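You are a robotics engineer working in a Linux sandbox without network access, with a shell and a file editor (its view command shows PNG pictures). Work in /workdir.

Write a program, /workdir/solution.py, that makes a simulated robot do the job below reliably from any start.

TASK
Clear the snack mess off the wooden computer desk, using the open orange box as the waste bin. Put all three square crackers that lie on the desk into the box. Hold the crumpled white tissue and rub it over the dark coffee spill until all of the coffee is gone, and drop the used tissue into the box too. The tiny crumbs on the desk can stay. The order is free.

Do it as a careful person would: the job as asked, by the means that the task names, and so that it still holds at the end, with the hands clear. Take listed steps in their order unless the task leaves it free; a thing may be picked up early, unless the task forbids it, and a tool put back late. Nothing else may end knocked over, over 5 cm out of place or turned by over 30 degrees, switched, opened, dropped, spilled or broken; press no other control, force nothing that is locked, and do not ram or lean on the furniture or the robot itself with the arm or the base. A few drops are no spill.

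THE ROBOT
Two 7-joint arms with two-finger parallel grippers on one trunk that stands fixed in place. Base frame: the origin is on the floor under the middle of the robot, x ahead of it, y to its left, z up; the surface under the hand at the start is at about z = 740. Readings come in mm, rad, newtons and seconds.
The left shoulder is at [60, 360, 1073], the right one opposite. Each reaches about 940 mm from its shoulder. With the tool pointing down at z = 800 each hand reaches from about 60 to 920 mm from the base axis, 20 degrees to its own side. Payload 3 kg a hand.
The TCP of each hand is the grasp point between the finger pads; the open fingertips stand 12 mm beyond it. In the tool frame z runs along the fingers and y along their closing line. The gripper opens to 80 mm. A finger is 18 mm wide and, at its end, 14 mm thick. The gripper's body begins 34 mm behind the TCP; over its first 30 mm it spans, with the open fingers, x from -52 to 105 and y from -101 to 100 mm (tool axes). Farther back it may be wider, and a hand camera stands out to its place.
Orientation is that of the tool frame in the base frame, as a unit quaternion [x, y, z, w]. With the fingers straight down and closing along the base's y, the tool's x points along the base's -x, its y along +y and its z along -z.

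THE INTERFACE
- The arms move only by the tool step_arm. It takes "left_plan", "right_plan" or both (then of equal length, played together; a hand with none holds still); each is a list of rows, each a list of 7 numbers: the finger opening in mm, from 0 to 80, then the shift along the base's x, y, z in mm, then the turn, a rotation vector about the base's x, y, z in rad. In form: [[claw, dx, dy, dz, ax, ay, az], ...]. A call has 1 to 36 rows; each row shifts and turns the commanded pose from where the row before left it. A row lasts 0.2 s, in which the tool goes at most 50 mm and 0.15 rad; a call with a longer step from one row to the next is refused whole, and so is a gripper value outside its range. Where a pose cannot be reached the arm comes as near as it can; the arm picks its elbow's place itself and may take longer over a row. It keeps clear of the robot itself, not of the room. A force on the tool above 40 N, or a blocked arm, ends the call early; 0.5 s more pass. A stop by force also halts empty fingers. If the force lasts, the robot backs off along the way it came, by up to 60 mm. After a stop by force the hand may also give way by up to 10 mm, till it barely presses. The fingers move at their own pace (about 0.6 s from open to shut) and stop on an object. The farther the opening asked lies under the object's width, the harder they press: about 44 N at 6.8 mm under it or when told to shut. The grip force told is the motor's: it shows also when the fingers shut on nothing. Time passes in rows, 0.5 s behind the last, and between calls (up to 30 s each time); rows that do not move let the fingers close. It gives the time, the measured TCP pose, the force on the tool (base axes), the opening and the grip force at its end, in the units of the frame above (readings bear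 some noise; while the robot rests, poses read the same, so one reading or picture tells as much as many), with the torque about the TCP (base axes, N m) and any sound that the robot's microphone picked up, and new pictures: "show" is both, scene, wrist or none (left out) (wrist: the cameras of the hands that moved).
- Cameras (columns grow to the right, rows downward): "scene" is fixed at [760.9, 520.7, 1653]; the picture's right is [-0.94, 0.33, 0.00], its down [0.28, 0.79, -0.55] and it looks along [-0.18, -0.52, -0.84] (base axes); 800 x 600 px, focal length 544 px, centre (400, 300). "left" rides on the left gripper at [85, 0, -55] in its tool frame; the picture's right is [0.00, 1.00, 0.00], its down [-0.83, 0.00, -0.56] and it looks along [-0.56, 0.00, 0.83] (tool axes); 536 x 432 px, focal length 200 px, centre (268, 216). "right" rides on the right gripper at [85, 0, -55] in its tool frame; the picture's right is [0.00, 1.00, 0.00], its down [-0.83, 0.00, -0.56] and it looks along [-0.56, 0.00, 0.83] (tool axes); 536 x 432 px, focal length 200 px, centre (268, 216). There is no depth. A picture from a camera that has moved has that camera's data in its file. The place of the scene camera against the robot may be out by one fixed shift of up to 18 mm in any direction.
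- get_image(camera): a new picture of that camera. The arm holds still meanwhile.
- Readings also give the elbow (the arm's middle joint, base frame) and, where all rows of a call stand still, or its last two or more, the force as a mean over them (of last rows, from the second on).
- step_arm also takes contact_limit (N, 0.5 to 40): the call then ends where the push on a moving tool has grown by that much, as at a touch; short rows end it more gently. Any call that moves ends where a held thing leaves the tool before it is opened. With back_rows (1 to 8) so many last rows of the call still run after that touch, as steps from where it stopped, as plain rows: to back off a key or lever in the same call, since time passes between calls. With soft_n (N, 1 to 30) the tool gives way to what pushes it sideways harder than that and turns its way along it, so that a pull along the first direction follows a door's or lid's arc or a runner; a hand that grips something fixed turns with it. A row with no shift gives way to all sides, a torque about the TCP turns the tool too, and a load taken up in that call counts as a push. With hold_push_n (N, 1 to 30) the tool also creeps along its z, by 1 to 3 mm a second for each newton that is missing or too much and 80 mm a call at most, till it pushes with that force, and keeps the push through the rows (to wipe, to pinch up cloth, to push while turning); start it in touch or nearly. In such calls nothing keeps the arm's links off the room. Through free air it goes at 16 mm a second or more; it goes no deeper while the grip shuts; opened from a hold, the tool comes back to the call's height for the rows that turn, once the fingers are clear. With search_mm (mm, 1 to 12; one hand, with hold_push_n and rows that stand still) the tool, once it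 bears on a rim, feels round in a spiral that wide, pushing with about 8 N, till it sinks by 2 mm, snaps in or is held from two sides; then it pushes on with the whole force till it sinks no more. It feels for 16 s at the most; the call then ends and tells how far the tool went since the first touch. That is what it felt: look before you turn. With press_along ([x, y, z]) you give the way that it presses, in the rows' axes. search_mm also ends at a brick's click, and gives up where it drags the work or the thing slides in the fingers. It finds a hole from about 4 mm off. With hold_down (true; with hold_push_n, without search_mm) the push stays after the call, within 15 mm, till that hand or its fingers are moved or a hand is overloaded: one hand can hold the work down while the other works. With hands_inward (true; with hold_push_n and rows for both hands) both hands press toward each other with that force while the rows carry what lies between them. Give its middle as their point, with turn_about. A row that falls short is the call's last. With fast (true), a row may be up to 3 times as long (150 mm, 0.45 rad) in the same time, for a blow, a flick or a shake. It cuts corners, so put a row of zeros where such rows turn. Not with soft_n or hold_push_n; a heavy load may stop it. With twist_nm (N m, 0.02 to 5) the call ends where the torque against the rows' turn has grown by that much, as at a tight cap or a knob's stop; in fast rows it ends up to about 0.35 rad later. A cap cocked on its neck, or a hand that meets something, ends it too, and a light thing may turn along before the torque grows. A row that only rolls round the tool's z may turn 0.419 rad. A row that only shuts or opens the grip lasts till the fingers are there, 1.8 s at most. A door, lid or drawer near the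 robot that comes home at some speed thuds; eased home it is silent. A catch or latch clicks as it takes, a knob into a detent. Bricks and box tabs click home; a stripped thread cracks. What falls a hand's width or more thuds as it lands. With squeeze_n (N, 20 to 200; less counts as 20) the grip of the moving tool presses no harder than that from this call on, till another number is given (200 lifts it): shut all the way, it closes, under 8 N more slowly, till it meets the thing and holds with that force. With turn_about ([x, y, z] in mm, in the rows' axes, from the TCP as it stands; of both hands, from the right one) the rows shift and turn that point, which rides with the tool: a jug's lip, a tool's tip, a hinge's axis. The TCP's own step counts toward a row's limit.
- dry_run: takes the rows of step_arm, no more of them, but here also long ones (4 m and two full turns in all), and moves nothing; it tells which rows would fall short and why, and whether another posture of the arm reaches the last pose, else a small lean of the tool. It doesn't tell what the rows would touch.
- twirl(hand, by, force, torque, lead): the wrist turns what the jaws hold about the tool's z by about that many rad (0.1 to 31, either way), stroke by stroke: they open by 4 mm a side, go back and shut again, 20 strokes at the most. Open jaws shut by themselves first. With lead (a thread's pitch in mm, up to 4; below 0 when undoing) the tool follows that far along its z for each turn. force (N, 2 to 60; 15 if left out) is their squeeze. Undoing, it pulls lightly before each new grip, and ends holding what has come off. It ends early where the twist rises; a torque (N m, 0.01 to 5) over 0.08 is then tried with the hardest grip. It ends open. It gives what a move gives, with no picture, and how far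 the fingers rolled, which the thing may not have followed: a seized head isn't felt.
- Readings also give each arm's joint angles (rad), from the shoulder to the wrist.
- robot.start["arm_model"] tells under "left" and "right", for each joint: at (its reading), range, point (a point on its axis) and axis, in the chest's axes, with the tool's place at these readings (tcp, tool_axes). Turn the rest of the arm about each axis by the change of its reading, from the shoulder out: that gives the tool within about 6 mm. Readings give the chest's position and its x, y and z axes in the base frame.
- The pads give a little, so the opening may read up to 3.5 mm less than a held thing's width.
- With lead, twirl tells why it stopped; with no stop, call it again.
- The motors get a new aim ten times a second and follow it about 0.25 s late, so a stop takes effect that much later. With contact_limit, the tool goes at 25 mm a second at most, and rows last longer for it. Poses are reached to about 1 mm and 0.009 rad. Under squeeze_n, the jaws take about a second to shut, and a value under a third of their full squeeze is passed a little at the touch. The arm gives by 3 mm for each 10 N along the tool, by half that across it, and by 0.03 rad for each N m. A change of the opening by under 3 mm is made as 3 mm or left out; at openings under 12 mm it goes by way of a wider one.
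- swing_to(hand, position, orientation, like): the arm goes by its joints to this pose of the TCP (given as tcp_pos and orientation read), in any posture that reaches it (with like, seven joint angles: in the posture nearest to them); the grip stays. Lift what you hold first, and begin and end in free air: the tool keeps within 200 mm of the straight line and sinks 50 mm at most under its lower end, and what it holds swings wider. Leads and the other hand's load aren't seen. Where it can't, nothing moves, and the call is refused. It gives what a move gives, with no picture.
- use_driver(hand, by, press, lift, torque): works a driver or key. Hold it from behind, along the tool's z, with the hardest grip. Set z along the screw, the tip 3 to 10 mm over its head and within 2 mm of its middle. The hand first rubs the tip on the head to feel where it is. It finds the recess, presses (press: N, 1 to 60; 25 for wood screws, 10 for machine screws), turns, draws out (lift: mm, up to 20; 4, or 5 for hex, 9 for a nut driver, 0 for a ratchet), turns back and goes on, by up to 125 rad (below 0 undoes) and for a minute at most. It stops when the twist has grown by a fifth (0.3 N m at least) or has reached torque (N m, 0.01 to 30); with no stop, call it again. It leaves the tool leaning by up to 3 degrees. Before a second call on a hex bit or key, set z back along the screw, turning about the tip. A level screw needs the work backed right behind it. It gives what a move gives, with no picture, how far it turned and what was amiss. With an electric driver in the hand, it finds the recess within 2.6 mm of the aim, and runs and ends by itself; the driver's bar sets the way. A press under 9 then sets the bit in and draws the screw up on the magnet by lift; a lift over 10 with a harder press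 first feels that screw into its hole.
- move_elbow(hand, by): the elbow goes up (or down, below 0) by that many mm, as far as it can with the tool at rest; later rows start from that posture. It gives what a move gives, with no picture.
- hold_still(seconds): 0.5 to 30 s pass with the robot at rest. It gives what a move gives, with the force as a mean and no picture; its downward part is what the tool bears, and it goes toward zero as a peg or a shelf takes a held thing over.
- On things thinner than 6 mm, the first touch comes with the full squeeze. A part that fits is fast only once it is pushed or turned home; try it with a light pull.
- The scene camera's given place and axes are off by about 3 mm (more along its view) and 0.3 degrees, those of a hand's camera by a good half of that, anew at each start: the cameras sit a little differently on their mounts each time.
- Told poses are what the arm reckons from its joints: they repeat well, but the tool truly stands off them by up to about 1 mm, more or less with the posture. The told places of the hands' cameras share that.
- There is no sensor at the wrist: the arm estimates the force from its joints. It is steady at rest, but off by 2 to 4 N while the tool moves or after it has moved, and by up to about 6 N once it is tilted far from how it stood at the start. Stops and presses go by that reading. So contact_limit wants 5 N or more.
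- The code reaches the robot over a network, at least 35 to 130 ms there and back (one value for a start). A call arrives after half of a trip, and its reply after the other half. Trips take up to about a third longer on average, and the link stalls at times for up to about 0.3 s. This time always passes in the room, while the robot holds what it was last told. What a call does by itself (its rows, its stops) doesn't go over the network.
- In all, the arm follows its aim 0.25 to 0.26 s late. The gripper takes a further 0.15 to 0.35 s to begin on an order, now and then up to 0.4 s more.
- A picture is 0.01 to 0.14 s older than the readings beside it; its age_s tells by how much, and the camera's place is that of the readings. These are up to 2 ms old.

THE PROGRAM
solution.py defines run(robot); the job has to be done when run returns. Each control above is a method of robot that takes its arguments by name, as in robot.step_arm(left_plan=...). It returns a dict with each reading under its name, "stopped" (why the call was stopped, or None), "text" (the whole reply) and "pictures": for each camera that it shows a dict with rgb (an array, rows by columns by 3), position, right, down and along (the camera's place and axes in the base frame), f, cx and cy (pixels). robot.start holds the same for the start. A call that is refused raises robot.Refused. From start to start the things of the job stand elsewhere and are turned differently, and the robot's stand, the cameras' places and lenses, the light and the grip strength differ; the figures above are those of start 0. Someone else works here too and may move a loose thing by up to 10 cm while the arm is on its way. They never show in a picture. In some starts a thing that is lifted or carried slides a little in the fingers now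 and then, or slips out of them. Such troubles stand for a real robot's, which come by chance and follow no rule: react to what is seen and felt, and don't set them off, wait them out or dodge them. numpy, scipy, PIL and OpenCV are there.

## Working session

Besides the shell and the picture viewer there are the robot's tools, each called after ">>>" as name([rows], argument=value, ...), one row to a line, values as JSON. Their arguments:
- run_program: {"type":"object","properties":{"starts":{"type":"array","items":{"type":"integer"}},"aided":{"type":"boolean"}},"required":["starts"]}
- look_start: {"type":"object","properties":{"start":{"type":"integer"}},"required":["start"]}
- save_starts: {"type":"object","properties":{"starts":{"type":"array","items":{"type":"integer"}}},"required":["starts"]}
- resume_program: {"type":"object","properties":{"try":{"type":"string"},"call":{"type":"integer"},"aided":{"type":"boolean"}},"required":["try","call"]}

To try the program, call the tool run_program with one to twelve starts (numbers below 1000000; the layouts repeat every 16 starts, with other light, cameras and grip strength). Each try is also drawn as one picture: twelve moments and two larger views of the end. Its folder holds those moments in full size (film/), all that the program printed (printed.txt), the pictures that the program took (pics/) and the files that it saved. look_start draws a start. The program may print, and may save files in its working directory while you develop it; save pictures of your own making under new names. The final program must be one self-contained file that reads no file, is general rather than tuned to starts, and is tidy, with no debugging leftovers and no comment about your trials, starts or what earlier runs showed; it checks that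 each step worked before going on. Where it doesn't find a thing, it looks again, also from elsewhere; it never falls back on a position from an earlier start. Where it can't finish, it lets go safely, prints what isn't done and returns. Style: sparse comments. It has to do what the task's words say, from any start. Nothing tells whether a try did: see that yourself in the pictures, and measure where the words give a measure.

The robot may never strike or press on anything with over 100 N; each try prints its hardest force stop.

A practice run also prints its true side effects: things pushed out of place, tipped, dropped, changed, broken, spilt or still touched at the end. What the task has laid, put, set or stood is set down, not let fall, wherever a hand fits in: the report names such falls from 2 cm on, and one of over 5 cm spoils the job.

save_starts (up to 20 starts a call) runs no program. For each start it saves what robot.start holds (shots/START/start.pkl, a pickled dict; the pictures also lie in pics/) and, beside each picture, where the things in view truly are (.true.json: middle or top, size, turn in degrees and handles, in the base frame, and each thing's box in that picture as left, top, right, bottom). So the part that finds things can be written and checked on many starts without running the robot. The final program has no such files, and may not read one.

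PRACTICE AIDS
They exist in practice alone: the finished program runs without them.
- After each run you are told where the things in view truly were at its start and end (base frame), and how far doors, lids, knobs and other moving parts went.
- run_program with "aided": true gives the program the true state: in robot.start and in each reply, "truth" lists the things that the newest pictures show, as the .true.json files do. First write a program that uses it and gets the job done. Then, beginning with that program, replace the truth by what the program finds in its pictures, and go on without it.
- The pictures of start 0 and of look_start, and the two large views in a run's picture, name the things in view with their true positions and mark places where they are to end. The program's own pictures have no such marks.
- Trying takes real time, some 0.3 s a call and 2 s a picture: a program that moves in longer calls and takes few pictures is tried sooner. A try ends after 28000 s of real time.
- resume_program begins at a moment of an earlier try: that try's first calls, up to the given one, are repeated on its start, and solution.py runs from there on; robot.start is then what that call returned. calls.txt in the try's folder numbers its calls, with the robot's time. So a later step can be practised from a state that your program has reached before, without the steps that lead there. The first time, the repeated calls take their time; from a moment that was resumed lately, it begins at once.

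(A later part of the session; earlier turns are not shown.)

View /workdir/runs/050_start278/film.png

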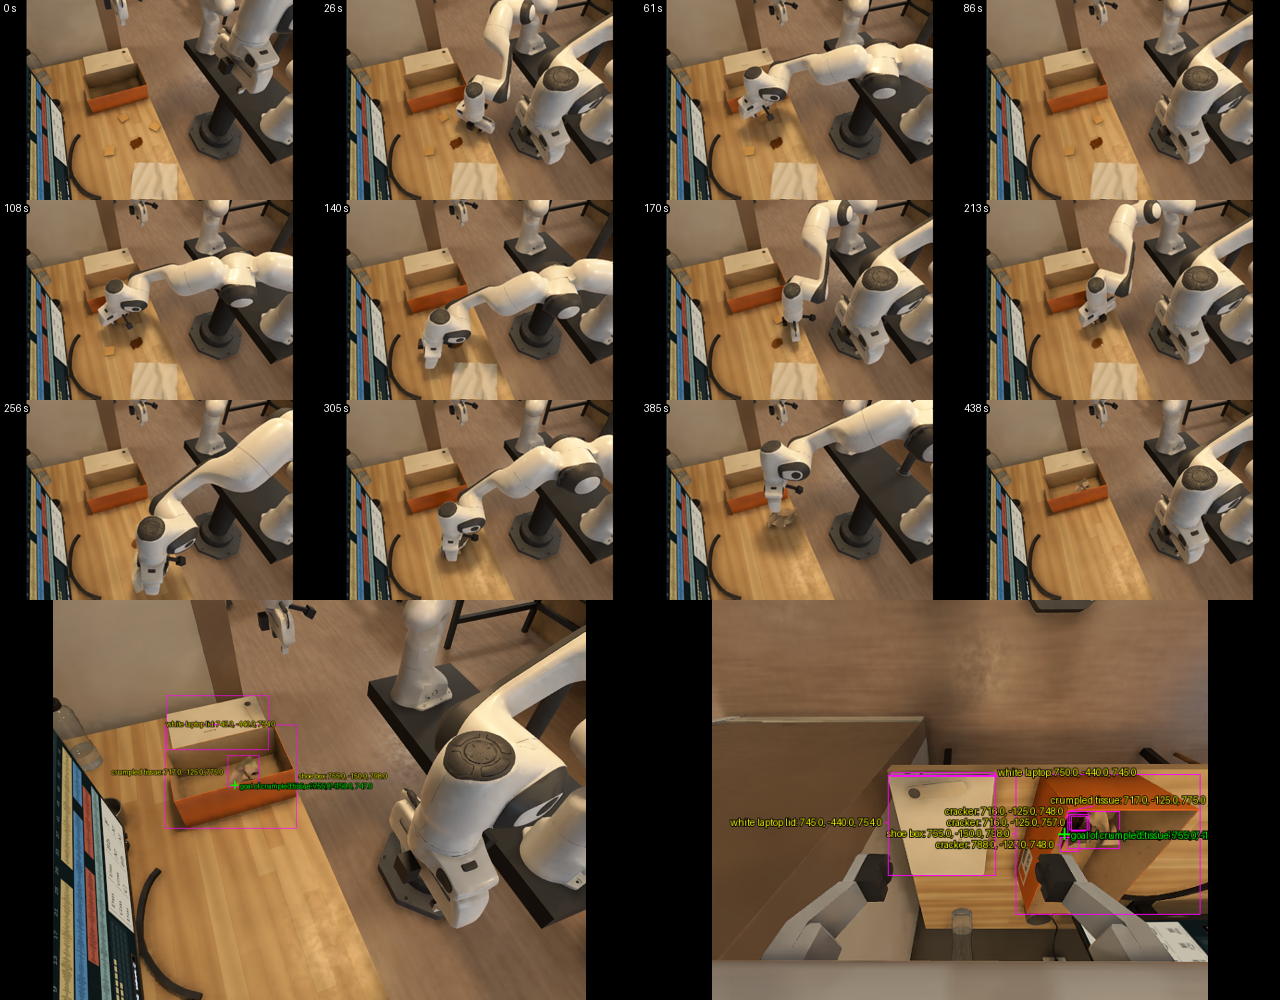

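View /tmp/last.png

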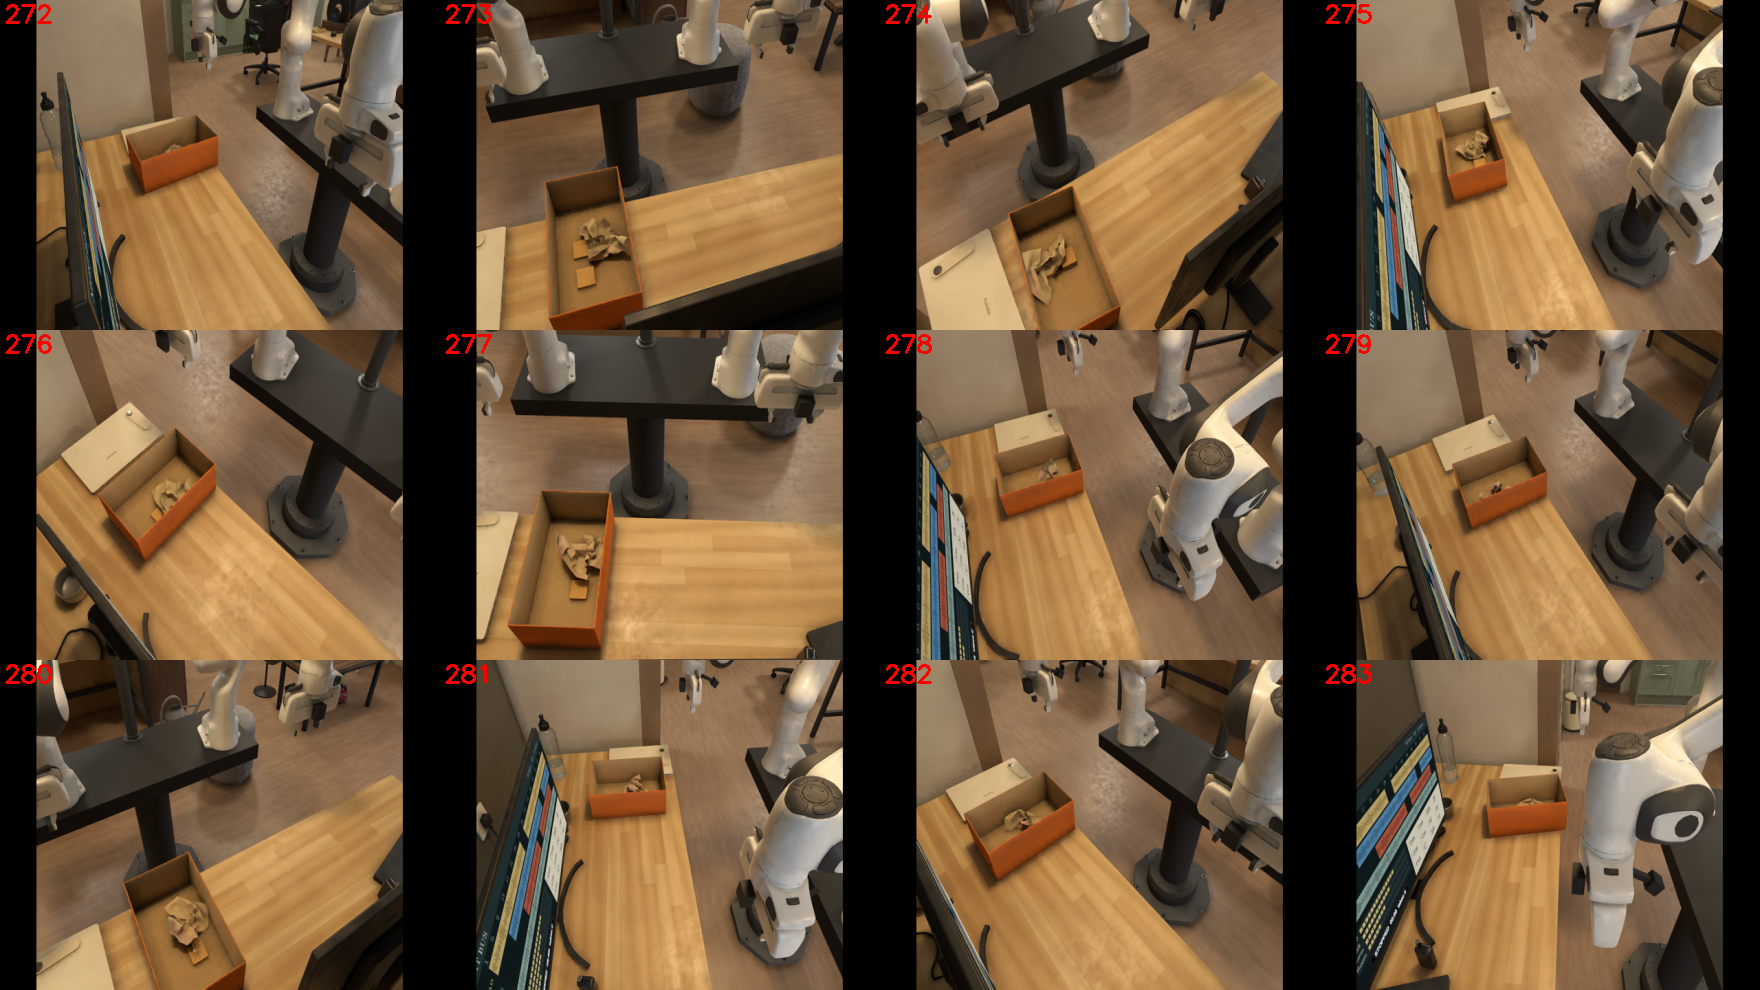

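```bash
cd /workdir && sed -n 420,820p solution.py
```

```text
        strips = np.sort([mean((np.abs(n - half - 8) < 4) & (np.abs(t) < half - 2))[0]
                          for n, t in ((a, b), (-a, b), (b, a), (-b, a))], axis=0)
        score = (inside.min(axis=0) + inside.mean(axis=0)) / 2 - 0.65 * strips[2] - 0.35 * strips[3]
        scores.append(score * (cover.min(axis=0) > 0.7))
    return np.max(scores, axis=0)


def crackers_by_colour(view, desk, box):
    """Crackers as squares that are a little yellower than any plank, and less brown than thin coffee."""
    def measure(points):
        red, yellow, light, seen = view.sample(points, box=box)
        wet = ndimage.binary_dilation((red > 0.3) | (yellow > 0.62))
        usable = seen & ~wet & (light > -1.6) & (yellow > -0.16) & (desk.margin(points) > 0)
        return np.clip(yellow - 0.4 * red, -0.04, 0.2), usable

    area = (desk.front - 20, desk.front + FREE_DEPTH - 20, *WORK_AREA[2:])
    grid, found = Grid(area, DESK_Z + CRACKER_SIZE[2] / 2, 3), []
    for spot in grid.peaks(square_scores(grid, *measure(grid.points)), 0.07, 40):
        near = Grid.around(spot, 48, spot[2], 1)
        field = near.blur(np.multiply(*measure(near.points)), 1.3)
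        # Seen at a slant, the cracker's sides widen its outline.
        slant = (view.eye - spot)[:2] / (view.eye - spot)[2] * CRACKER_SIZE[2] / 2

        def edges(p):
            halves = [CRACKER_SIZE[0] / 2 + abs(unit(p[2] + i * np.pi / 2) @ slant) for i in range(4)]
            return (near.read(field, side_points(p, halves, -2.5))
                    - near.read(field, side_points(p, halves, 2.5))).mean()

        start = max((np.array([*spot[:2], yaw]) for yaw in np.radians(np.arange(0, 90, 10))), key=edges)
        pose = best_fit(edges, start, (2.0, 2.0, 0.08))
        red, _, light, _ = view.sample(Grid.around(pose, 14, spot[2], 2).points)
        if edges(pose) > 0.05 and np.median(red - 0.2 * light) < 0.26:
            found.append(Block.standing(*pose, CRACKER_SIZE))
    return found


def find_crackers(view, desk, box):
    """The crackers that lie on the desk."""
    found = []
    for cracker in crackers_by_holes(view, box) + crackers_by_colour(view, desk, box):
        on_desk = desk.margin(cracker.centre) > 0 and cracker.centre[0] < desk.front + FREE_DEPTH
        new = all(apart(cracker.centre, other.centre) > 30 for other in found)
        if on_desk and new and box.distance(cracker.centre) > 12:
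            found.append(cracker)
    return found


def is_coffee(red, yellow, light):
    return (red > 0.17) & (yellow > 0.45) & (light < -0.4)


def find_coffee(view, desk, box):
    """Points of the spill, a dark brown core with thinner coffee round it, or None."""
    grid = Grid(WORK_AREA, DESK_Z, 2)
    red, yellow, light, seen = view.sample(grid.points, box=box)
    seen &= (desk.margin(grid.points) > 4) & (box.distance(grid.points) > 12)
    seen &= desk.clutter_distance(grid.points) > 16
    for blob in grid.blobs(seen & (yellow > 0.16) & (light < -0.3), 14):
        if grid.area(blob) < 16000 and grid.area(blob & is_coffee(red, yellow, light)) > 300:
            return grid.points[blob][:, :2]
    return None


def find_film(view, other, centre, desk, box):
    """Points round the spill that are more coffee-coloured in one view than in the other."""
    grid = Grid.around(centre, 100, DESK_Z, 1.5)
    (*colour, seen), (*other_colour, other_seen) = (v.sample(grid.points, box=box) for v in (view, other))
    usable = seen & other_seen & (desk.margin(grid.points) > 12)
    if usable.mean() < 0.3:
        raise Trouble("the spill's place is not in view")
    _, yellower, lighter = (change - np.median(change[usable]) for change in np.subtract(colour, other_colour))
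    yellower = grid.blur(np.clip(yellower, -0.06, 0.2) * usable, 3.5)
    noise = 1.5 * np.median(np.abs(yellower[usable]))
    # Wood that comes out of a shadow turns yellower too, but also lighter.
    stains = [blob for blob in grid.blobs(yellower > max(0.02, 3 * noise), 7)
              if grid.area(blob) > 120 and lighter[blob].mean() < 0.08]
    return np.vstack([np.empty((0, 3))] + [grid.points[blob] for blob in stains])[:, :2]


def find_clean_tissue(view, desk, box):
    """Points of the white tissue on the desk, or None."""
    grid = Grid(WORK_AREA, DESK_Z + 6, 2)
    red, yellow, light, seen = view.sample(grid.points, 5.0, box)
    # Sheen makes wood pale too, but only at a low angle and without a sharp outline.
    steep = np.linalg.norm(grid.points - view.eye, axis=-1) < 2.2 * (view.eye[2] - DESK_Z)
    usable = seen & steep & (desk.margin(grid.points) > 8) & (box.distance(grid.points) > 3)
    usable &= (desk.clutter_distance(grid.points) > 0) & (light > -0.8)
    pale = -red - yellow
    slopes = [np.hypot(*np.gradient(grid.blur(field, 1.5), grid.cell)) for field in (pale, light / 2)]
    sharpness = ndimage.maximum_filter(np.hypot(*slopes), 5)
    for white in (pale > 0.2, pale > 0.33):
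        for blob in grid.blobs(ndimage.binary_closing(white & usable, np.ones((3, 3))), 20):
            points = grid.points[blob][:, :2]
            outline = ndimage.binary_dilation(blob) & ~blob
            if (2500 < grid.area(blob) < 38000 and np.median(light[blob]) > -0.7
                    and np.median(sharpness[outline]) > 0.018
                    and (desk.clutter_distance(grid.points[outline]) < 10).mean() < 0.25
                    and points[:, 1].mean() > box.centre[1] - box.half[1]):
                return points
    return None


def find_used_tissue(view, desk, box):
    """Points of the tissue on the desk, or None. Soaked, it has the wood's colour, but it is creased."""
    grid = Grid(WORK_AREA, DESK_Z + 10, 2)
    red, yellow, light, seen = view.sample(grid.points, 5.0, box)
    room = np.min([desk.margin(grid.points), box.distance(grid.points), desk.clutter_distance(grid.points)], axis=0)
    usable = seen & (room > 4) & (grid.points[..., 0] < desk.front + FREE_DEPTH - 40)
    usable = ndimage.distance_transform_edt(usable) * grid.cell > 16
    for blob in grid.blobs(ndimage.binary_fill_holes(usable & (grid.creases(light) > 0.007)), 30):
        points = grid.points[blob][:, :2]
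        if (grid.area(blob) > 5000 and is_coffee(red, yellow, light)[blob].mean() < 0.15
                and points[:, 1].mean() > box.centre[1] - box.half[1]):
            return points
    return find_clean_tissue(view, desk, box)


def steps_between(start, goal, stride):
    """Rows of (shift, turn) from one pose to another."""
    shift = goal.pos - start.pos
    turn = abs(goal.yaw - start.yaw) + np.linalg.norm(goal.lean - start.lean)
    count = int(max(np.linalg.norm(shift) / stride, turn / 0.14)) + 1
    axes = [Pose(goal.pos, start.yaw + t * (goal.yaw - start.yaw),
                 start.lean + t * (goal.lean - start.lean)).axes for t in np.linspace(0, 1, count + 1)]
    return [(*(shift / count), *Rotation.from_matrix(b @ a.T).as_rotvec()) for a, b in itertools.pairwise(axes)]


class Hand:
    def __init__(self, robot, name):
        self.robot, self.name = robot, name
        self.side = 1 if name == "left" else -1
        self.shoulder = np.add(robot.start["arm_model"][name]["point"][1], robot.start["chest position"])
        self.rest = Pose(np.array([520.0, 400.0 * self.side, 1020.0]))
        self.claw = 80.0
        self.taken_at = None
        self.read(robot.start)

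    @property
    def holding(self):
        return self.taken_at is not None

    def read(self, reply):
        pos = np.array(reply[self.name + "_tcp_pos"], float)
        self.axes = Rotation.from_quat(reply[self.name + "_orientation"]).as_matrix()
        self.opening, self.squeeze = reply[self.name + "_opening"], reply[self.name + "_grip_force"]
        self.has_hold = self.opening > 0.6 and (self.claw == 0 or self.squeeze > 1.5)
        fingers = self.axes[:, 2]
        lean = np.arccos(np.clip(-fingers[2], -1, 1)) * unit(bearing(fingers))
        yaw = bearing(-(leaning(lean).T @ self.axes)[:, 0])
        # The last joint tells which way round the hand has turned.
        about = self.azimuth(pos) + self.side * reply[self.name + "_joint angles"][6]
        self.pose = Pose(pos, about + wrap(yaw - about), lean)

    def azimuth(self, pos):
        return bearing(pos[:2] - self.shoulder[:2])

    def yaws(self, pos, first, period):
        """All of first + k * period that the wrist can turn to at pos."""
        azimuth = self.azimuth(pos)
        count = int(2 * np.pi / period) + 1
        yaws = wrap(first, period) + period * np.arange(-count, count + 1)
        return [yaw for yaw in yaws if -3.45 < self.side * (yaw - azimuth) < 1.85]

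    def wrist(self, pos, axes):
        """Place of the wrist joint with the arm stretched toward the tool."""
        fingers = axes[:, 2]
        flange = pos - WRIST_BACK * fingers
        out = flange - self.shoulder
        out -= (out @ fingers) * fingers
        return flange - WRIST_OFFSET * out / np.linalg.norm(out)

    def slack(self, pose):
        return WRIST_REACH - np.linalg.norm(self.wrist(pose.pos, pose.axes) - self.shoulder)

    def within_reach(self, pose, slack=15):
        """The pose, drawn toward the shoulder as far as needed."""
        while self.slack(pose) < slack:
            pose = pose.over(pose.pos[:2] - 5 * unit(self.azimuth(pose.pos)))
        return pose

    def view(self, picture=None):
        picture = picture or self.robot.get_image(camera=self.name)["pictures"][self.name]
        parts = HAND_BODY[:1] + finger_blocks(self.opening)
        return View(picture, [block.placed(self.pose.pos, self.axes) for block in parts])

    def send(self, steps, **options):
        rows = [[float(value) for value in (self.claw, *step)] for step in steps]
        try:
            reply = self.robot.step_arm(**{self.name + "_plan": rows}, **options)
        except self.robot.Refused as refusal:
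            raise Trouble(f"a move was refused: {refusal}") from refusal
        self.read(reply)
        return reply["stopped"]

    def play(self, steps, **options):
        """Run rows, minding what is held; returns why they were cut short, or None."""
        for i in range(0, len(steps), 36):
            stopped = self.send(steps[i:i + 36], **options)
            if self.holding and (not self.has_hold or "left the tool" in (stopped or "")):
                self.send([STILL] * 3)
                if not self.has_hold:
                    self.taken_at = None
                    raise Trouble(f"the {self.name} hand lost what it held")
            if stopped:
                return stopped
        return None

    def is_at(self, goal, within):
        turn = Rotation.from_matrix(goal.axes @ self.axes.T).magnitude()
        return np.linalg.norm(goal.pos - self.pose.pos) < within and turn < within / 100

    def move(self, goal, stride=45.0):
        for _ in range(3):
            stopped = self.play(steps_between(self.pose, goal, stride))
            if self.is_at(goal, 5):
                return
            if stopped and "force" in stopped:
                break
        raise Trouble(f"the {self.name} hand did not get where it was sent ({stopped})")

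    def feel(self, goal):
        """Go down, creeping the last stretch, and stop at a touch; returns the way that is left."""
        for _ in range(4):
            before = self.pose.pos[2]
            near = goal.at_height(min(goal.pos[2] + 16, before))
            self.play(steps_between(self.pose, near, 45.0) + steps_between(near, goal, 0.8), contact_limit=6)
            left = self.pose.pos[2] - goal.pos[2]
            # The force reading wanders, so a touch counts only when it comes again at the same height.
            if left < 6.5 or before - self.pose.pos[2] < 3:
                break
            self.move(self.pose.at_height(self.pose.pos[2] + 1.5))
        return left

    def lift_off(self):
        """Rise until the hand no longer presses on what it touches; the arm is springy."""
        clear = self.pose.at_height(self.pose.pos[2] + 1.4)
        for _ in range(6):
            self.move(clear)
            if self.pose.pos[2] > clear.pos[2] - 0.6:
                return
        raise Trouble(f"the {self.name} hand did not come clear of the desk")

    def rise(self, z=TRAVEL_Z):
        if self.pose.pos[2] < z - 5:
            self.move(self.within_reach(self.pose.at_height(z), 0), 35.0)

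    def travel(self, goal):
        """Go to a pose by way of the free air above the box's rim."""
        if self.is_at(goal, 3):
            return
        self.rise()
        self.move(goal.at_height(max(goal.pos[2], TRAVEL_Z)))
        if goal.pos[2] < TRAVEL_Z:
            self.move(goal)

    def take(self, claw, **options):
        self.claw = claw
        self.send([STILL] * 2, **options)
        if not self.has_hold:
            raise Trouble(f"the {self.name} hand closed on nothing")
        self.taken_at = self.pose

    def release(self, claw):
        self.claw, self.taken_at = min(claw, 80.0), None
        self.send([STILL] * 2)

    def get_clear(self):
        """Put back what is held, open the fingers and rise."""
        if self.holding:
            if apart(self.pose.pos, self.taken_at.pos) > 5:
                self.travel(self.taken_at.at_height(DESK_Z + 45))
            self.feel(self.taken_at)
        if self.holding or self.claw < PINCH_OPENING:
            self.release(GRASP_OPENING)
        self.rise()


def shortfall(value, wanted, scale):
    return (np.maximum(wanted - value, 0) / scale) ** 2


def cheapest(options, extra_cost):
    """Of (cost, pose) options, the one that is cheapest with extra_cost(pose) added."""
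    best = (np.inf, None)
    for cost, pose in sorted(options, key=lambda option: option[0]):
        if cost >= best[0]:
            break
        cost += extra_cost(pose)
        if cost < best[0]:
            best = (cost, pose)
    return best


def zigzag(low, high, lane_axis):
    """Turning points of a path that sweeps a rectangle in close lanes."""
    lanes = np.linspace(low[lane_axis], high[lane_axis], int((high - low)[lane_axis] / 12) + 2)
    return [np.where(np.arange(2) == lane_axis, lane, end)
            for i, lane in enumerate(lanes) for end in ((high, low) if i % 2 else (low, high))]


def steps_along(path):
    steps = []
    for a, b in itertools.pairwise(path):
        count = int(apart(a, b) / 16) + 1
        steps += [(*((b - a)[:2] / count), 0, 0, 0, 0)] * count
    return steps


class Job:
    def __init__(self, robot):
        self.robot = robot
        self.left, self.right = Hand(robot, "left"), Hand(robot, "right")
        self.start_views = self.desk = self.box = self.coffee = self.tissue = None
        self.crackers, self.misses = [], []
        self.delivered = 0
        self.spill_views, self.film = [], np.empty((0, 2))
        self.find_tissue, self.creases_before = find_clean_tissue, None

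    def attempt(self, step, tries):
        """Repeat a step until it tells whether its part of the job is done."""
        for _ in range(tries):
            try:
                done = step()
                if done is not None:
                    return done
            except Trouble as trouble:
                print(f"Trying again: {trouble}.")
                self.free_hands()
        return False

    def free_hands(self):
        for hand in (self.left, self.right):
            for _ in range(2):
                try:
                    hand.get_clear()
                    break
                except Trouble as trouble:
                    print(f"While freeing the hand: {trouble}.")

    def make_room(self, hand):
        """Send the other hand out of this one's way; a load stays over the desk."""
        other = self.right if hand is self.left else self.left
        if other.holding:
            other.travel(Pose(np.array([self.desk.front + 130, 450 * other.side, TRAVEL_Z + 40]), other.pose.yaw))
        elif other.side * other.pose.pos[1] < 330:
            other.travel(other.rest)

    # Looking

    def scene_view(self):
        self.make_room(self.left)
        self.make_room(self.right)
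        return View(self.robot.get_image(camera="scene")["pictures"]["scene"])

    def wide_views(self):
        """Views of the desk from one place after another."""
        for hand, x, y, z in ((self.left, 670, 220, 1020), (self.right, 700, -40, 1000), (self.left, 780, 80, 960),
                              (self.left, 740, 420, 1000), (self.right, 800, -300, 1040)):
            self.make_room(hand)
            hand.travel(hand.within_reach(Pose(np.array([x, y, z], float))))
            yield hand.view()
        yield self.scene_view()

    def search(self, find):
        for view in self.wide_views():
            found = find(view, self.desk, self.box)
            if found is not None:
                return found
        return None

    def look_at_box(self):
        """Measure the box from above; returns the view of it."""
        hand, guess = self.right, (*self.box.centre[:2], self.box.yaw)
        for z, closer in ((LOOK_Z, True), (LOOK_Z, True), (LOOK_Z + 80, False), (LOOK_Z + 40, True)):
            pos = np.array([*guess[:2], z])
            yaw = min(hand.yaws(pos, guess[2] + np.pi / 2, np.pi), key=lambda a: abs(a - hand.pose.yaw))
            self.make_room(hand)
            hand.travel(hand.within_reach(Pose(pos, yaw)))
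            view = hand.view()
            box = find_box(view, self.box)
            if box is not None:
                self.box = box
                if apart(box.centre, pos) < 25:
                    return view
            guess = guess_box(view if closer or hand.holding else self.scene_view())
        raise Trouble("the box was not found")

    def look_at_spill(self):
        hand, centre = self.right, self.coffee.mean(axis=0)
        out = hand.azimuth(centre)
        self.make_room(hand)
        hand.travel(hand.within_reach(Pose(np.array([*centre, TRAVEL_Z]), out, 0.2 * unit(out))))
        return hand.view()

    def note_crackers(self, view):
        found = [new for new in find_crackers(view, self.desk, self.box) if view.shows(new, self.box)
                 or all(apart(old.centre, new.centre) > 45 for old in self.crackers)]
        unseen = [old for old in self.crackers if not view.shows(old, self.box)
                  and all(apart(old.centre, new.centre) > 35 for new in found)]
        self.crackers = [cracker for cracker in found + unseen if self.missed(cracker) < 4]
```

```bash
cd /workdir && sed -n 820,1203p solution.py
```

```text
    def note_binned(self, view):
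        """Places of the crackers that show in the box; one that fell in counts as delivered too."""
        places = find_binned(view, self.box)
        self.delivered = max(self.delivered, len(places))
        return places

    def missed(self, cracker):
        return sum(apart(cracker.centre, place) < 25 for place in self.misses)

    def survey(self):
        if self.start_views is None:
            self.start_views = [hand.view(self.robot.start["pictures"][hand.name]) for hand in (self.left, self.right)]
            self.box = Block.standing(*guess_box(self.start_views[1]), BOX_SIZE)
        self.look_at_box()
        view = next(self.wide_views())
        self.desk = Desk([view] + self.start_views, self.box)
        self.coffee = find_coffee(view, self.desk, self.box)
        self.tissue = self.find_tissue(view, self.desk, self.box)
        self.note_crackers(view)
        return True

    # Planning

    def risk(self, hand, pose, opening=0.0):
        """Cost of the hand standing in a pose: infinite out of reach or in collision."""
        slack = hand.slack(pose)
        if slack < 5:
            return np.inf
        axes = pose.axes
        body = pose.pos + HAND_POINTS @ axes.T
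        tips = pose.pos + finger_points(opening) @ axes.T
        box_gap = min(self.box.distance(body).min(), self.box.distance(tips).min(),
                      self.box.distance(hand.wrist(pose.pos, axes)) - 85)
        desk_gap = body[:, 2].min() - DESK_Z
        if box_gap < 5 or desk_gap < 6 or body[:, 0].max() > self.desk.front + FREE_DEPTH:
            return np.inf
        room = self.desk.clutter_distance(body[body[:, 2] < body[:, 2].min() + 70]).min()
        return (shortfall(slack, 25, 10) + shortfall(box_gap, 22, 7) + shortfall(desk_gap, 16, 7)
                + shortfall(room, 30, 8))

    def coffee_distance(self, points):
        if self.coffee is None:
            return np.inf
        return np.linalg.norm(np.atleast_2d(points)[:, None, :2] - self.coffee[::3], axis=-1).min()

    def plan_grasp(self, hand, cracker, steadiness=0.1):
        """The best way for a hand to take a cracker by its edges, with its cost."""
        others = [other for other in self.crackers if other is not cracker]
        now, options = hand.pose, []
        for face, skew, tilt, offset in itertools.product(
                hand.yaws(cracker.centre, cracker.yaw, np.pi / 2), np.radians([0, 6, -6, 12, -12, 18, -18]),
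                np.radians(np.arange(-40, 41, 5)), (0, 6, -6, 11, -11)):
            if hand.side * (face + skew - hand.azimuth(cracker.centre)) < -3.55:
                continue
            pose = Pose(np.array([*(cracker.centre[:2] + offset * unit(face)), touch_height(tilt) + 1]),
                        face + skew, tilt * unit(face + skew))
            change = abs(pose.yaw - now.yaw) + np.linalg.norm(pose.lean - now.lean)
            options.append(((skew / 0.14) ** 2 + (tilt / 0.4) ** 2 + (offset / 8) ** 2 + steadiness * change, pose))

        def extra(pose):
            cost = self.risk(hand, pose, GRASP_OPENING)
            if np.isfinite(cost):
                tips = pose.pos + finger_points(GRASP_OPENING) @ pose.axes.T
                cost += sum(shortfall(other.distance(tips).min(), 10, 3) for other in others)
                cost += 2 * shortfall(self.coffee_distance(tips[tips[:, 2] < DESK_Z + 10]), 6, 3)
            return cost
        return cheapest(options, extra)

    def plan_drag(self, hand, cracker):
        """The best way to set the shut fingers on top of a cracker, with its cost."""
        options = []
        for yaw, tilt, a, b in itertools.product(hand.yaws(cracker.centre, 0.0, np.pi / 12),
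                                                 np.radians(np.arange(-50, 51, 10)), (0, 15, -15), (0, 15, -15)):
            pose = Pose(cracker.centre + cracker.axes @ [a, b, 0], yaw, tilt * unit(yaw))
            cost = (tilt / 0.4) ** 2 + (np.hypot(a, b) / 12) ** 2 + 0.1 * abs(yaw - hand.pose.yaw)
            options.append((cost, pose.at_height(touch_height(tilt) + CRACKER_SIZE[2])))
        return cheapest(options, lambda pose: self.risk(hand, pose))

    def plan_pinch(self, hand):
        """The best way to pinch up the middle of the tissue, with its cost."""
        centre = self.tissue.mean(axis=0)
        long_side = bearing(np.linalg.svd(self.tissue - centre, full_matrices=False)[2][0])
        best_yaw, options = long_side + (0 if hand is self.left else np.pi / 2), []
        for yaw, tilt in itertools.product(hand.yaws(centre, best_yaw, np.pi / 8), np.radians(np.arange(-40, 41, 10))):
            cost = (wrap(yaw - best_yaw, np.pi) / 0.6) ** 2 + (tilt / 0.25) ** 2 + abs(yaw - hand.pose.yaw) / 4
            options.append((cost, Pose(np.array([*centre, touch_height(tilt) + 1]), yaw, tilt * unit(yaw))))
        return cheapest(options, lambda pose: self.risk(hand, pose, PINCH_OPENING))

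    def plan_rub(self, hand, low, high):
        """The best pose for rubbing a rectangle; the tissue's width makes up for a corner just out of reach."""
        centre, options = (low + high) / 2, []
        for yaw, tilt in itertools.product(hand.yaws(centre, hand.pose.yaw, np.pi / 6), (0, 0.1, 0.2, 0.3, 0.4)):
            pose = Pose(np.array([*centre, touch_height(tilt) + 1]), yaw, tilt * unit(hand.azimuth(centre)))
            options.append(((tilt / 0.2) ** 2 + abs(yaw - hand.pose.yaw) / 2, hand.within_reach(pose, 8)))

        def corner_cost(pose, corner):
            reached = hand.within_reach(pose.over(corner), 8)
            return self.risk(hand, reached) + (apart(reached.pos, corner) / 10) ** 2

        corners = list(itertools.product(*zip(low, high)))
        return cheapest(options, lambda pose: max(corner_cost(pose, corner) for corner in corners))[1]

    def plan_relay(self, hand, carry, radius):
        """Where to set a thing down, in the pose carry, so that the right hand gets it easily."""
        spots = Grid((self.desk.front, self.desk.front + 330, -250, 300), carry.pos[2], 15).points.reshape(-1, 3)
        options = []
        for spot in spots[self.desk.margin(spots) > radius + 10]:
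            cost = (shortfall(self.right.slack(Pose(spot)), 35, 15) + shortfall(self.box.distance(spot), 120, 18)
                    + shortfall(self.desk.margin(spot), radius + 40, 20) + apart(spot, carry.pos) / 400
                    + shortfall(self.coffee_distance(spot), 60, 10)
                    + sum(shortfall(apart(spot, other.centre), 90, 10) for other in self.crackers))
            options.append((cost, carry.over(spot)))

        def extra(pose):
            on_the_way = [carry.over(xy) for xy in np.linspace(carry.pos, pose.pos, 7)[1:-1]]
            blocked = any(np.isinf(self.risk(hand, between, hand.opening)) for between in on_the_way)
            return np.inf if blocked else self.risk(hand, pose, GRASP_OPENING)

        goal = cheapest(options, extra)[1]
        if goal is None:
            raise Trouble("there is no free place in the middle of the desk")
        return goal

    def plan_entry(self, height, keep_off):
        """Where the right hand lets go in the box, clear of the places keep_off; it only fits in lengthwise."""
        hand, box, options = self.right, self.box, []
        for yaw, along in itertools.product(hand.yaws(box.centre, box.yaw + np.pi / 2, np.pi), (-36, 0, 36)):
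            pos = box.centre + np.array([*(along * unit(box.yaw) + HAND_OFF_CENTRE * unit(yaw)), 0])
            under = sum((np.abs(box.local(pos) - box.local(place))[:2] < (64, 48)).all() for place in keep_off)
            pos[2] = DESK_Z + BOX_WALL + height + CRACKER_SIZE[2] * (under > 0)
            cost = 2 * under + (along == 0) + abs(yaw - hand.pose.yaw) / 4
            options.append((cost, Pose(pos, yaw)))
        pose = cheapest(options, lambda p: shortfall(hand.slack(p), 25, 8))[1]
        if hand.slack(pose) < 2:
            raise Trouble("the box is out of reach")
        return pose

    # Handling

    def lower_into_box(self, height, beside_crackers):
        """Bring the right hand's load down into the box, the TCP that high above what lies there."""
        hand = self.right
        for _ in range(3):
            view = self.look_at_box()
            entry = self.plan_entry(height, self.note_binned(view) if beside_crackers else [])
            hand.move(entry.at_height(LOOK_Z))
            hand.move(entry.at_height(TRAVEL_Z))
            if hand.feel(entry) < 14:
                return
            hand.rise(LOOK_Z)
        raise Trouble("the hand did not get into the box")

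    def sight(self, hand, cracker, within):
        """The cracker as the hand's camera shows it now, from higher up if the hand's shadow hides it."""
        while True:
            self.note_crackers(hand.view())
            for seen in self.crackers:
                if apart(seen.centre, cracker.centre) < within:
                    return seen
            if hand.pose.pos[2] > TRAVEL_Z - 20:
                raise Trouble("the cracker is not where it was")
            hand.rise(hand.pose.pos[2] + 40)

    def pick_cracker(self, hand, cracker, grasp):
        """Take hold of a cracker, looking again on the way down."""
        hand.claw = GRASP_OPENING
        hand.travel(grasp.at_height(TRAVEL_Z))
        for z in (DESK_Z + 65, DESK_Z + 30):
            cracker = self.sight(hand, cracker, 25)
            grasp = self.plan_grasp(hand, cracker, steadiness=10)[1]
            if grasp is None:
                raise Trouble("the cracker cannot be reached")
            if not hand.is_at(grasp.at_height(hand.pose.pos[2]), 15):
                hand.travel(grasp.at_height(TRAVEL_Z))
            hand.move(grasp.at_height(z), 30.0)
        cracker = self.sight(hand, cracker, 6)
        if hand.feel(grasp.at_height(grasp.pos[2] - 4)) > 7:
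            raise Trouble("a finger came down on something")
        hand.lift_off()
        hand.take(GENTLE_OPENING, squeeze_n=20)
        if hand.squeeze > 15:
            width = hand.opening
            hand.release(width + 5)
            hand.take(width - 1.6)
        self.crackers.remove(cracker)
        return cracker, grasp

    def drag_cracker(self, hand, cracker, touch):
        """Slide a cracker that the fingers cannot get round toward the middle of the desk."""
        hand.claw = GRASP_OPENING
        hand.travel(touch.at_height(TRAVEL_Z))
        cracker = self.sight(hand, cracker, 8)
        self.crackers.remove(cracker)
        hand.claw = 4.0
        hand.move(touch.at_height(touch.pos[2] + 20), 30.0)
        way = self.plan_relay(hand, touch, 32).pos - touch.pos
        hand.feel(touch.at_height(touch.pos[2] - 5))
        step = way * min(1, 50 / max(np.linalg.norm(way), 1)) / 12
        # A fixed depth, not a held push: a fingertip that slides off the edge must not drop.
        hand.play([(0, 0, -1, 0, 0, 0)] * 3 + [STILL] * 2 + [(*step, 0, 0, 0)] * 12)
        hand.rise()
        hand.release(GRASP_OPENING)
        self.note_crackers(hand.view())

    def carry_cracker(self, hand, cracker, grasp):
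        """Take a cracker into the box, or to where the right hand gets it easily."""
        cracker, grasp = self.pick_cracker(hand, cracker, grasp)
        tilt = np.linalg.norm(grasp.lean)
        if hand is self.right and tilt < 0.4:
            self.lower_into_box(FINGERTIP + 3 + 30 * np.sin(tilt), beside_crackers=True)
            hand.lift_off()
            hand.release(hand.opening + 12)
            place = hand.pose.pos
            if all(apart(place, seen) > 30 for seen in find_binned(self.look_at_box(), self.box)):
                raise Trouble("the cracker is not seen where it was set down")
            self.delivered += 1
            return
        taken_at = hand.pose
        carry = taken_at.at_height(taken_at.pos[2] + 14)
        goal = self.plan_relay(hand, carry, 32)
        hand.move(carry, 20.0)
        hand.move(goal, 30.0)
        hand.feel(goal.at_height(taken_at.pos[2]))
        hand.lift_off()
        hand.release(GRASP_OPENING)
        xy = cracker.centre[:2] + goal.pos[:2] - taken_at.pos[:2]
        self.crackers.append(Block.standing(*xy, cracker.yaw, CRACKER_SIZE))
        hand.rise()
        if hand is self.left:
            self.note_crackers(hand.view())

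    def clear_crackers(self):
        """Bring the easiest cracker one step on."""
        if not self.crackers:
            self.note_binned(self.look_at_box())
            if self.delivered >= CRACKERS:
                return True
            for view in self.wide_views():
                self.note_crackers(view)
                if self.crackers:
                    break
            else:
                return False
        plans = []
        for planner, action, effort in ((self.plan_grasp, self.carry_cracker, 0),
                                        (self.plan_drag, self.drag_cracker, 12)):
            for cracker, hand in itertools.product(self.crackers, (self.right, self.left)):
                if all(plan[0] > effort for plan in plans) or not effort:
                    cost, pose = planner(hand, cracker)
                    cost += effort + 3 * (hand is self.left) + 5 * self.missed(cracker)
                    plans.append((cost, action, hand, cracker, pose))
        _, action, hand, cracker, pose = min(plans, key=lambda plan: plan[0])
        self.misses.append(cracker.centre)
        if pose is None:
            self.crackers.remove(cracker)
            raise Trouble("a cracker is out of reach")
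        self.make_room(hand)
        action(hand, cracker, pose)
        if action == self.carry_cracker:
            self.misses.pop()
        return None

    def pinch_tissue(self, hand):
        """Pinch up the tissue, looking again on the way down."""
        self.make_room(hand)
        hand.claw = PINCH_OPENING
        for _ in range(4):
            pinch = self.plan_pinch(hand)[1]
            if pinch is None:
                self.tissue = None
                raise Trouble("the tissue cannot be reached")
            hand.travel(pinch.at_height(TRAVEL_Z + 30))
            self.tissue = self.find_tissue(hand.view(), self.desk, self.box)
            if self.tissue is None:
                raise Trouble("the tissue is not where it was")
            if apart(self.tissue.mean(axis=0), pinch.pos) < 15:
                break
        hand.move(pinch.at_height(DESK_Z + 45))
        self.tissue = self.find_tissue(hand.view(), self.desk, self.box)
        if self.tissue is not None and apart(self.tissue.mean(axis=0), pinch.pos) > 50:
            raise Trouble("the tissue has moved")
        self.tissue, self.find_tissue = None, find_used_tissue
        hand.feel(pinch.at_height(pinch.pos[2] - 5))
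        hand.play([STILL] * 3, hold_push_n=4, press_along=DOWN)
        hand.take(0.0, hold_push_n=4, press_along=DOWN, squeeze_n=200)
        hand.rise()

    def rub(self, points, turn):
        """Rub the held tissue over an area, crosswise to the turn before."""
        hand, margin = self.left, min(12 + 5 * turn, 22)
        low, high = points.min(axis=0) - margin, points.max(axis=0) + margin
        pose = self.plan_rub(hand, low, high)
        if pose is None:
            self.film = self.film[:0]
            raise Trouble("the spill cannot be reached")
        self.make_room(hand)
        hand.travel(pose.at_height(DESK_Z + 35))
        hand.feel(pose.at_height(pose.pos[2] - 5))
        path = [hand.within_reach(pose.over(xy), 8).pos for xy in zigzag(low, high, turn % 2)]
        stopped = hand.play(steps_along([hand.pose.pos, *path]), hold_push_n=6, press_along=DOWN)
        on_desk = hand.pose.pos[2] < pose.pos[2] + 8
        hand.rise()
        return on_desk and not stopped

    def wipe(self):
        """Rub once more; the spill is gone when that takes up nothing and no film shows."""
        if self.coffee is None:
            self.coffee = self.search(find_coffee)
            if self.coffee is None:
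                return False
        if not self.left.holding:
            if self.tissue is None:
                self.tissue = self.search(self.find_tissue)
            if self.tissue is None:
                return False
            self.pinch_tissue(self.left)
        if not self.spill_views:
            self.spill_views.append(self.look_at_spill())
            closer = find_coffee(self.spill_views[0], self.desk, self.box)
            self.coffee = self.coffee if closer is None else closer
            self.spill_views[0] = self.look_at_spill()
        if not self.rub(np.vstack([self.coffee, self.film]), len(self.spill_views) - 1):
            return None
        view, centre = self.look_at_spill(), self.coffee.mean(axis=0)
        self.film = find_film(view, self.spill_views[0], centre, self.desk, self.box)
        taken_up = find_film(self.spill_views[-1], view, centre, self.desk, self.box)
        self.spill_views.append(view)
        clean = len(self.film) + len(taken_up) == 0 and find_coffee(view, self.desk, self.box) is None
        return True if clean and len(self.spill_views) > LEAST_RUBS else None

    def lay_tissue_down(self):
        hand = self.left
        self.make_room(hand)
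        start = hand.within_reach(Pose(np.array([self.desk.front + 130, 200, DESK_Z + 16]), hand.pose.yaw))
        hand.travel(self.plan_relay(hand, start, 80).at_height(DESK_Z + 20))
        hand.release(80.0)
        hand.rise(TRAVEL_Z + 30)
        self.tissue = self.find_tissue(hand.view(), self.desk, self.box)

    def bin_tissue(self):
        """Bring the used tissue one step on toward the box."""
        self.coffee = None
        if self.creases_before is None:
            self.creases_before = crumpled_area(self.look_at_box(), self.box)
        if self.left.holding:
            self.lay_tissue_down()
        if self.tissue is None:
            self.tissue = self.search(self.find_tissue)
        if self.tissue is None:
            return crumpled_area(self.look_at_box(), self.box) > self.creases_before + 1500
        if self.plan_pinch(self.right)[0] > self.plan_pinch(self.left)[0] + 6:
            self.pinch_tissue(self.left)
            return None
        self.pinch_tissue(self.right)
        self.right.rise(LOOK_Z)
        self.lower_into_box(45.0, beside_crackers=False)
        self.right.release(80.0)
        self.right.rise(LOOK_Z)
        return True if crumpled_area(self.look_at_box(), self.box) > self.creases_before + 1500 else None

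    def finish(self):
        self.free_hands()
        for hand in (self.left, self.right):
            hand.travel(hand.rest)
        return True


def run(robot):
    job = Job(robot)
    crackers = coffee = tissue = False
    if job.attempt(job.survey, 3):
        crackers = job.attempt(job.clear_crackers, 24)
        coffee = job.attempt(job.wipe, 8)
        tissue = job.attempt(job.bin_tissue, 8)
        if not crackers:
            job.misses.clear()
            crackers = job.attempt(job.clear_crackers, 8)
    job.attempt(job.finish, 2)
    for done, what in ((crackers, "not all three crackers were seen in the box"),
                       (coffee, "the coffee was not seen to be gone"),
                       (tissue, "the tissue was not seen in the box")):
        if not done:
            print(f"Not done: {what}.")
```

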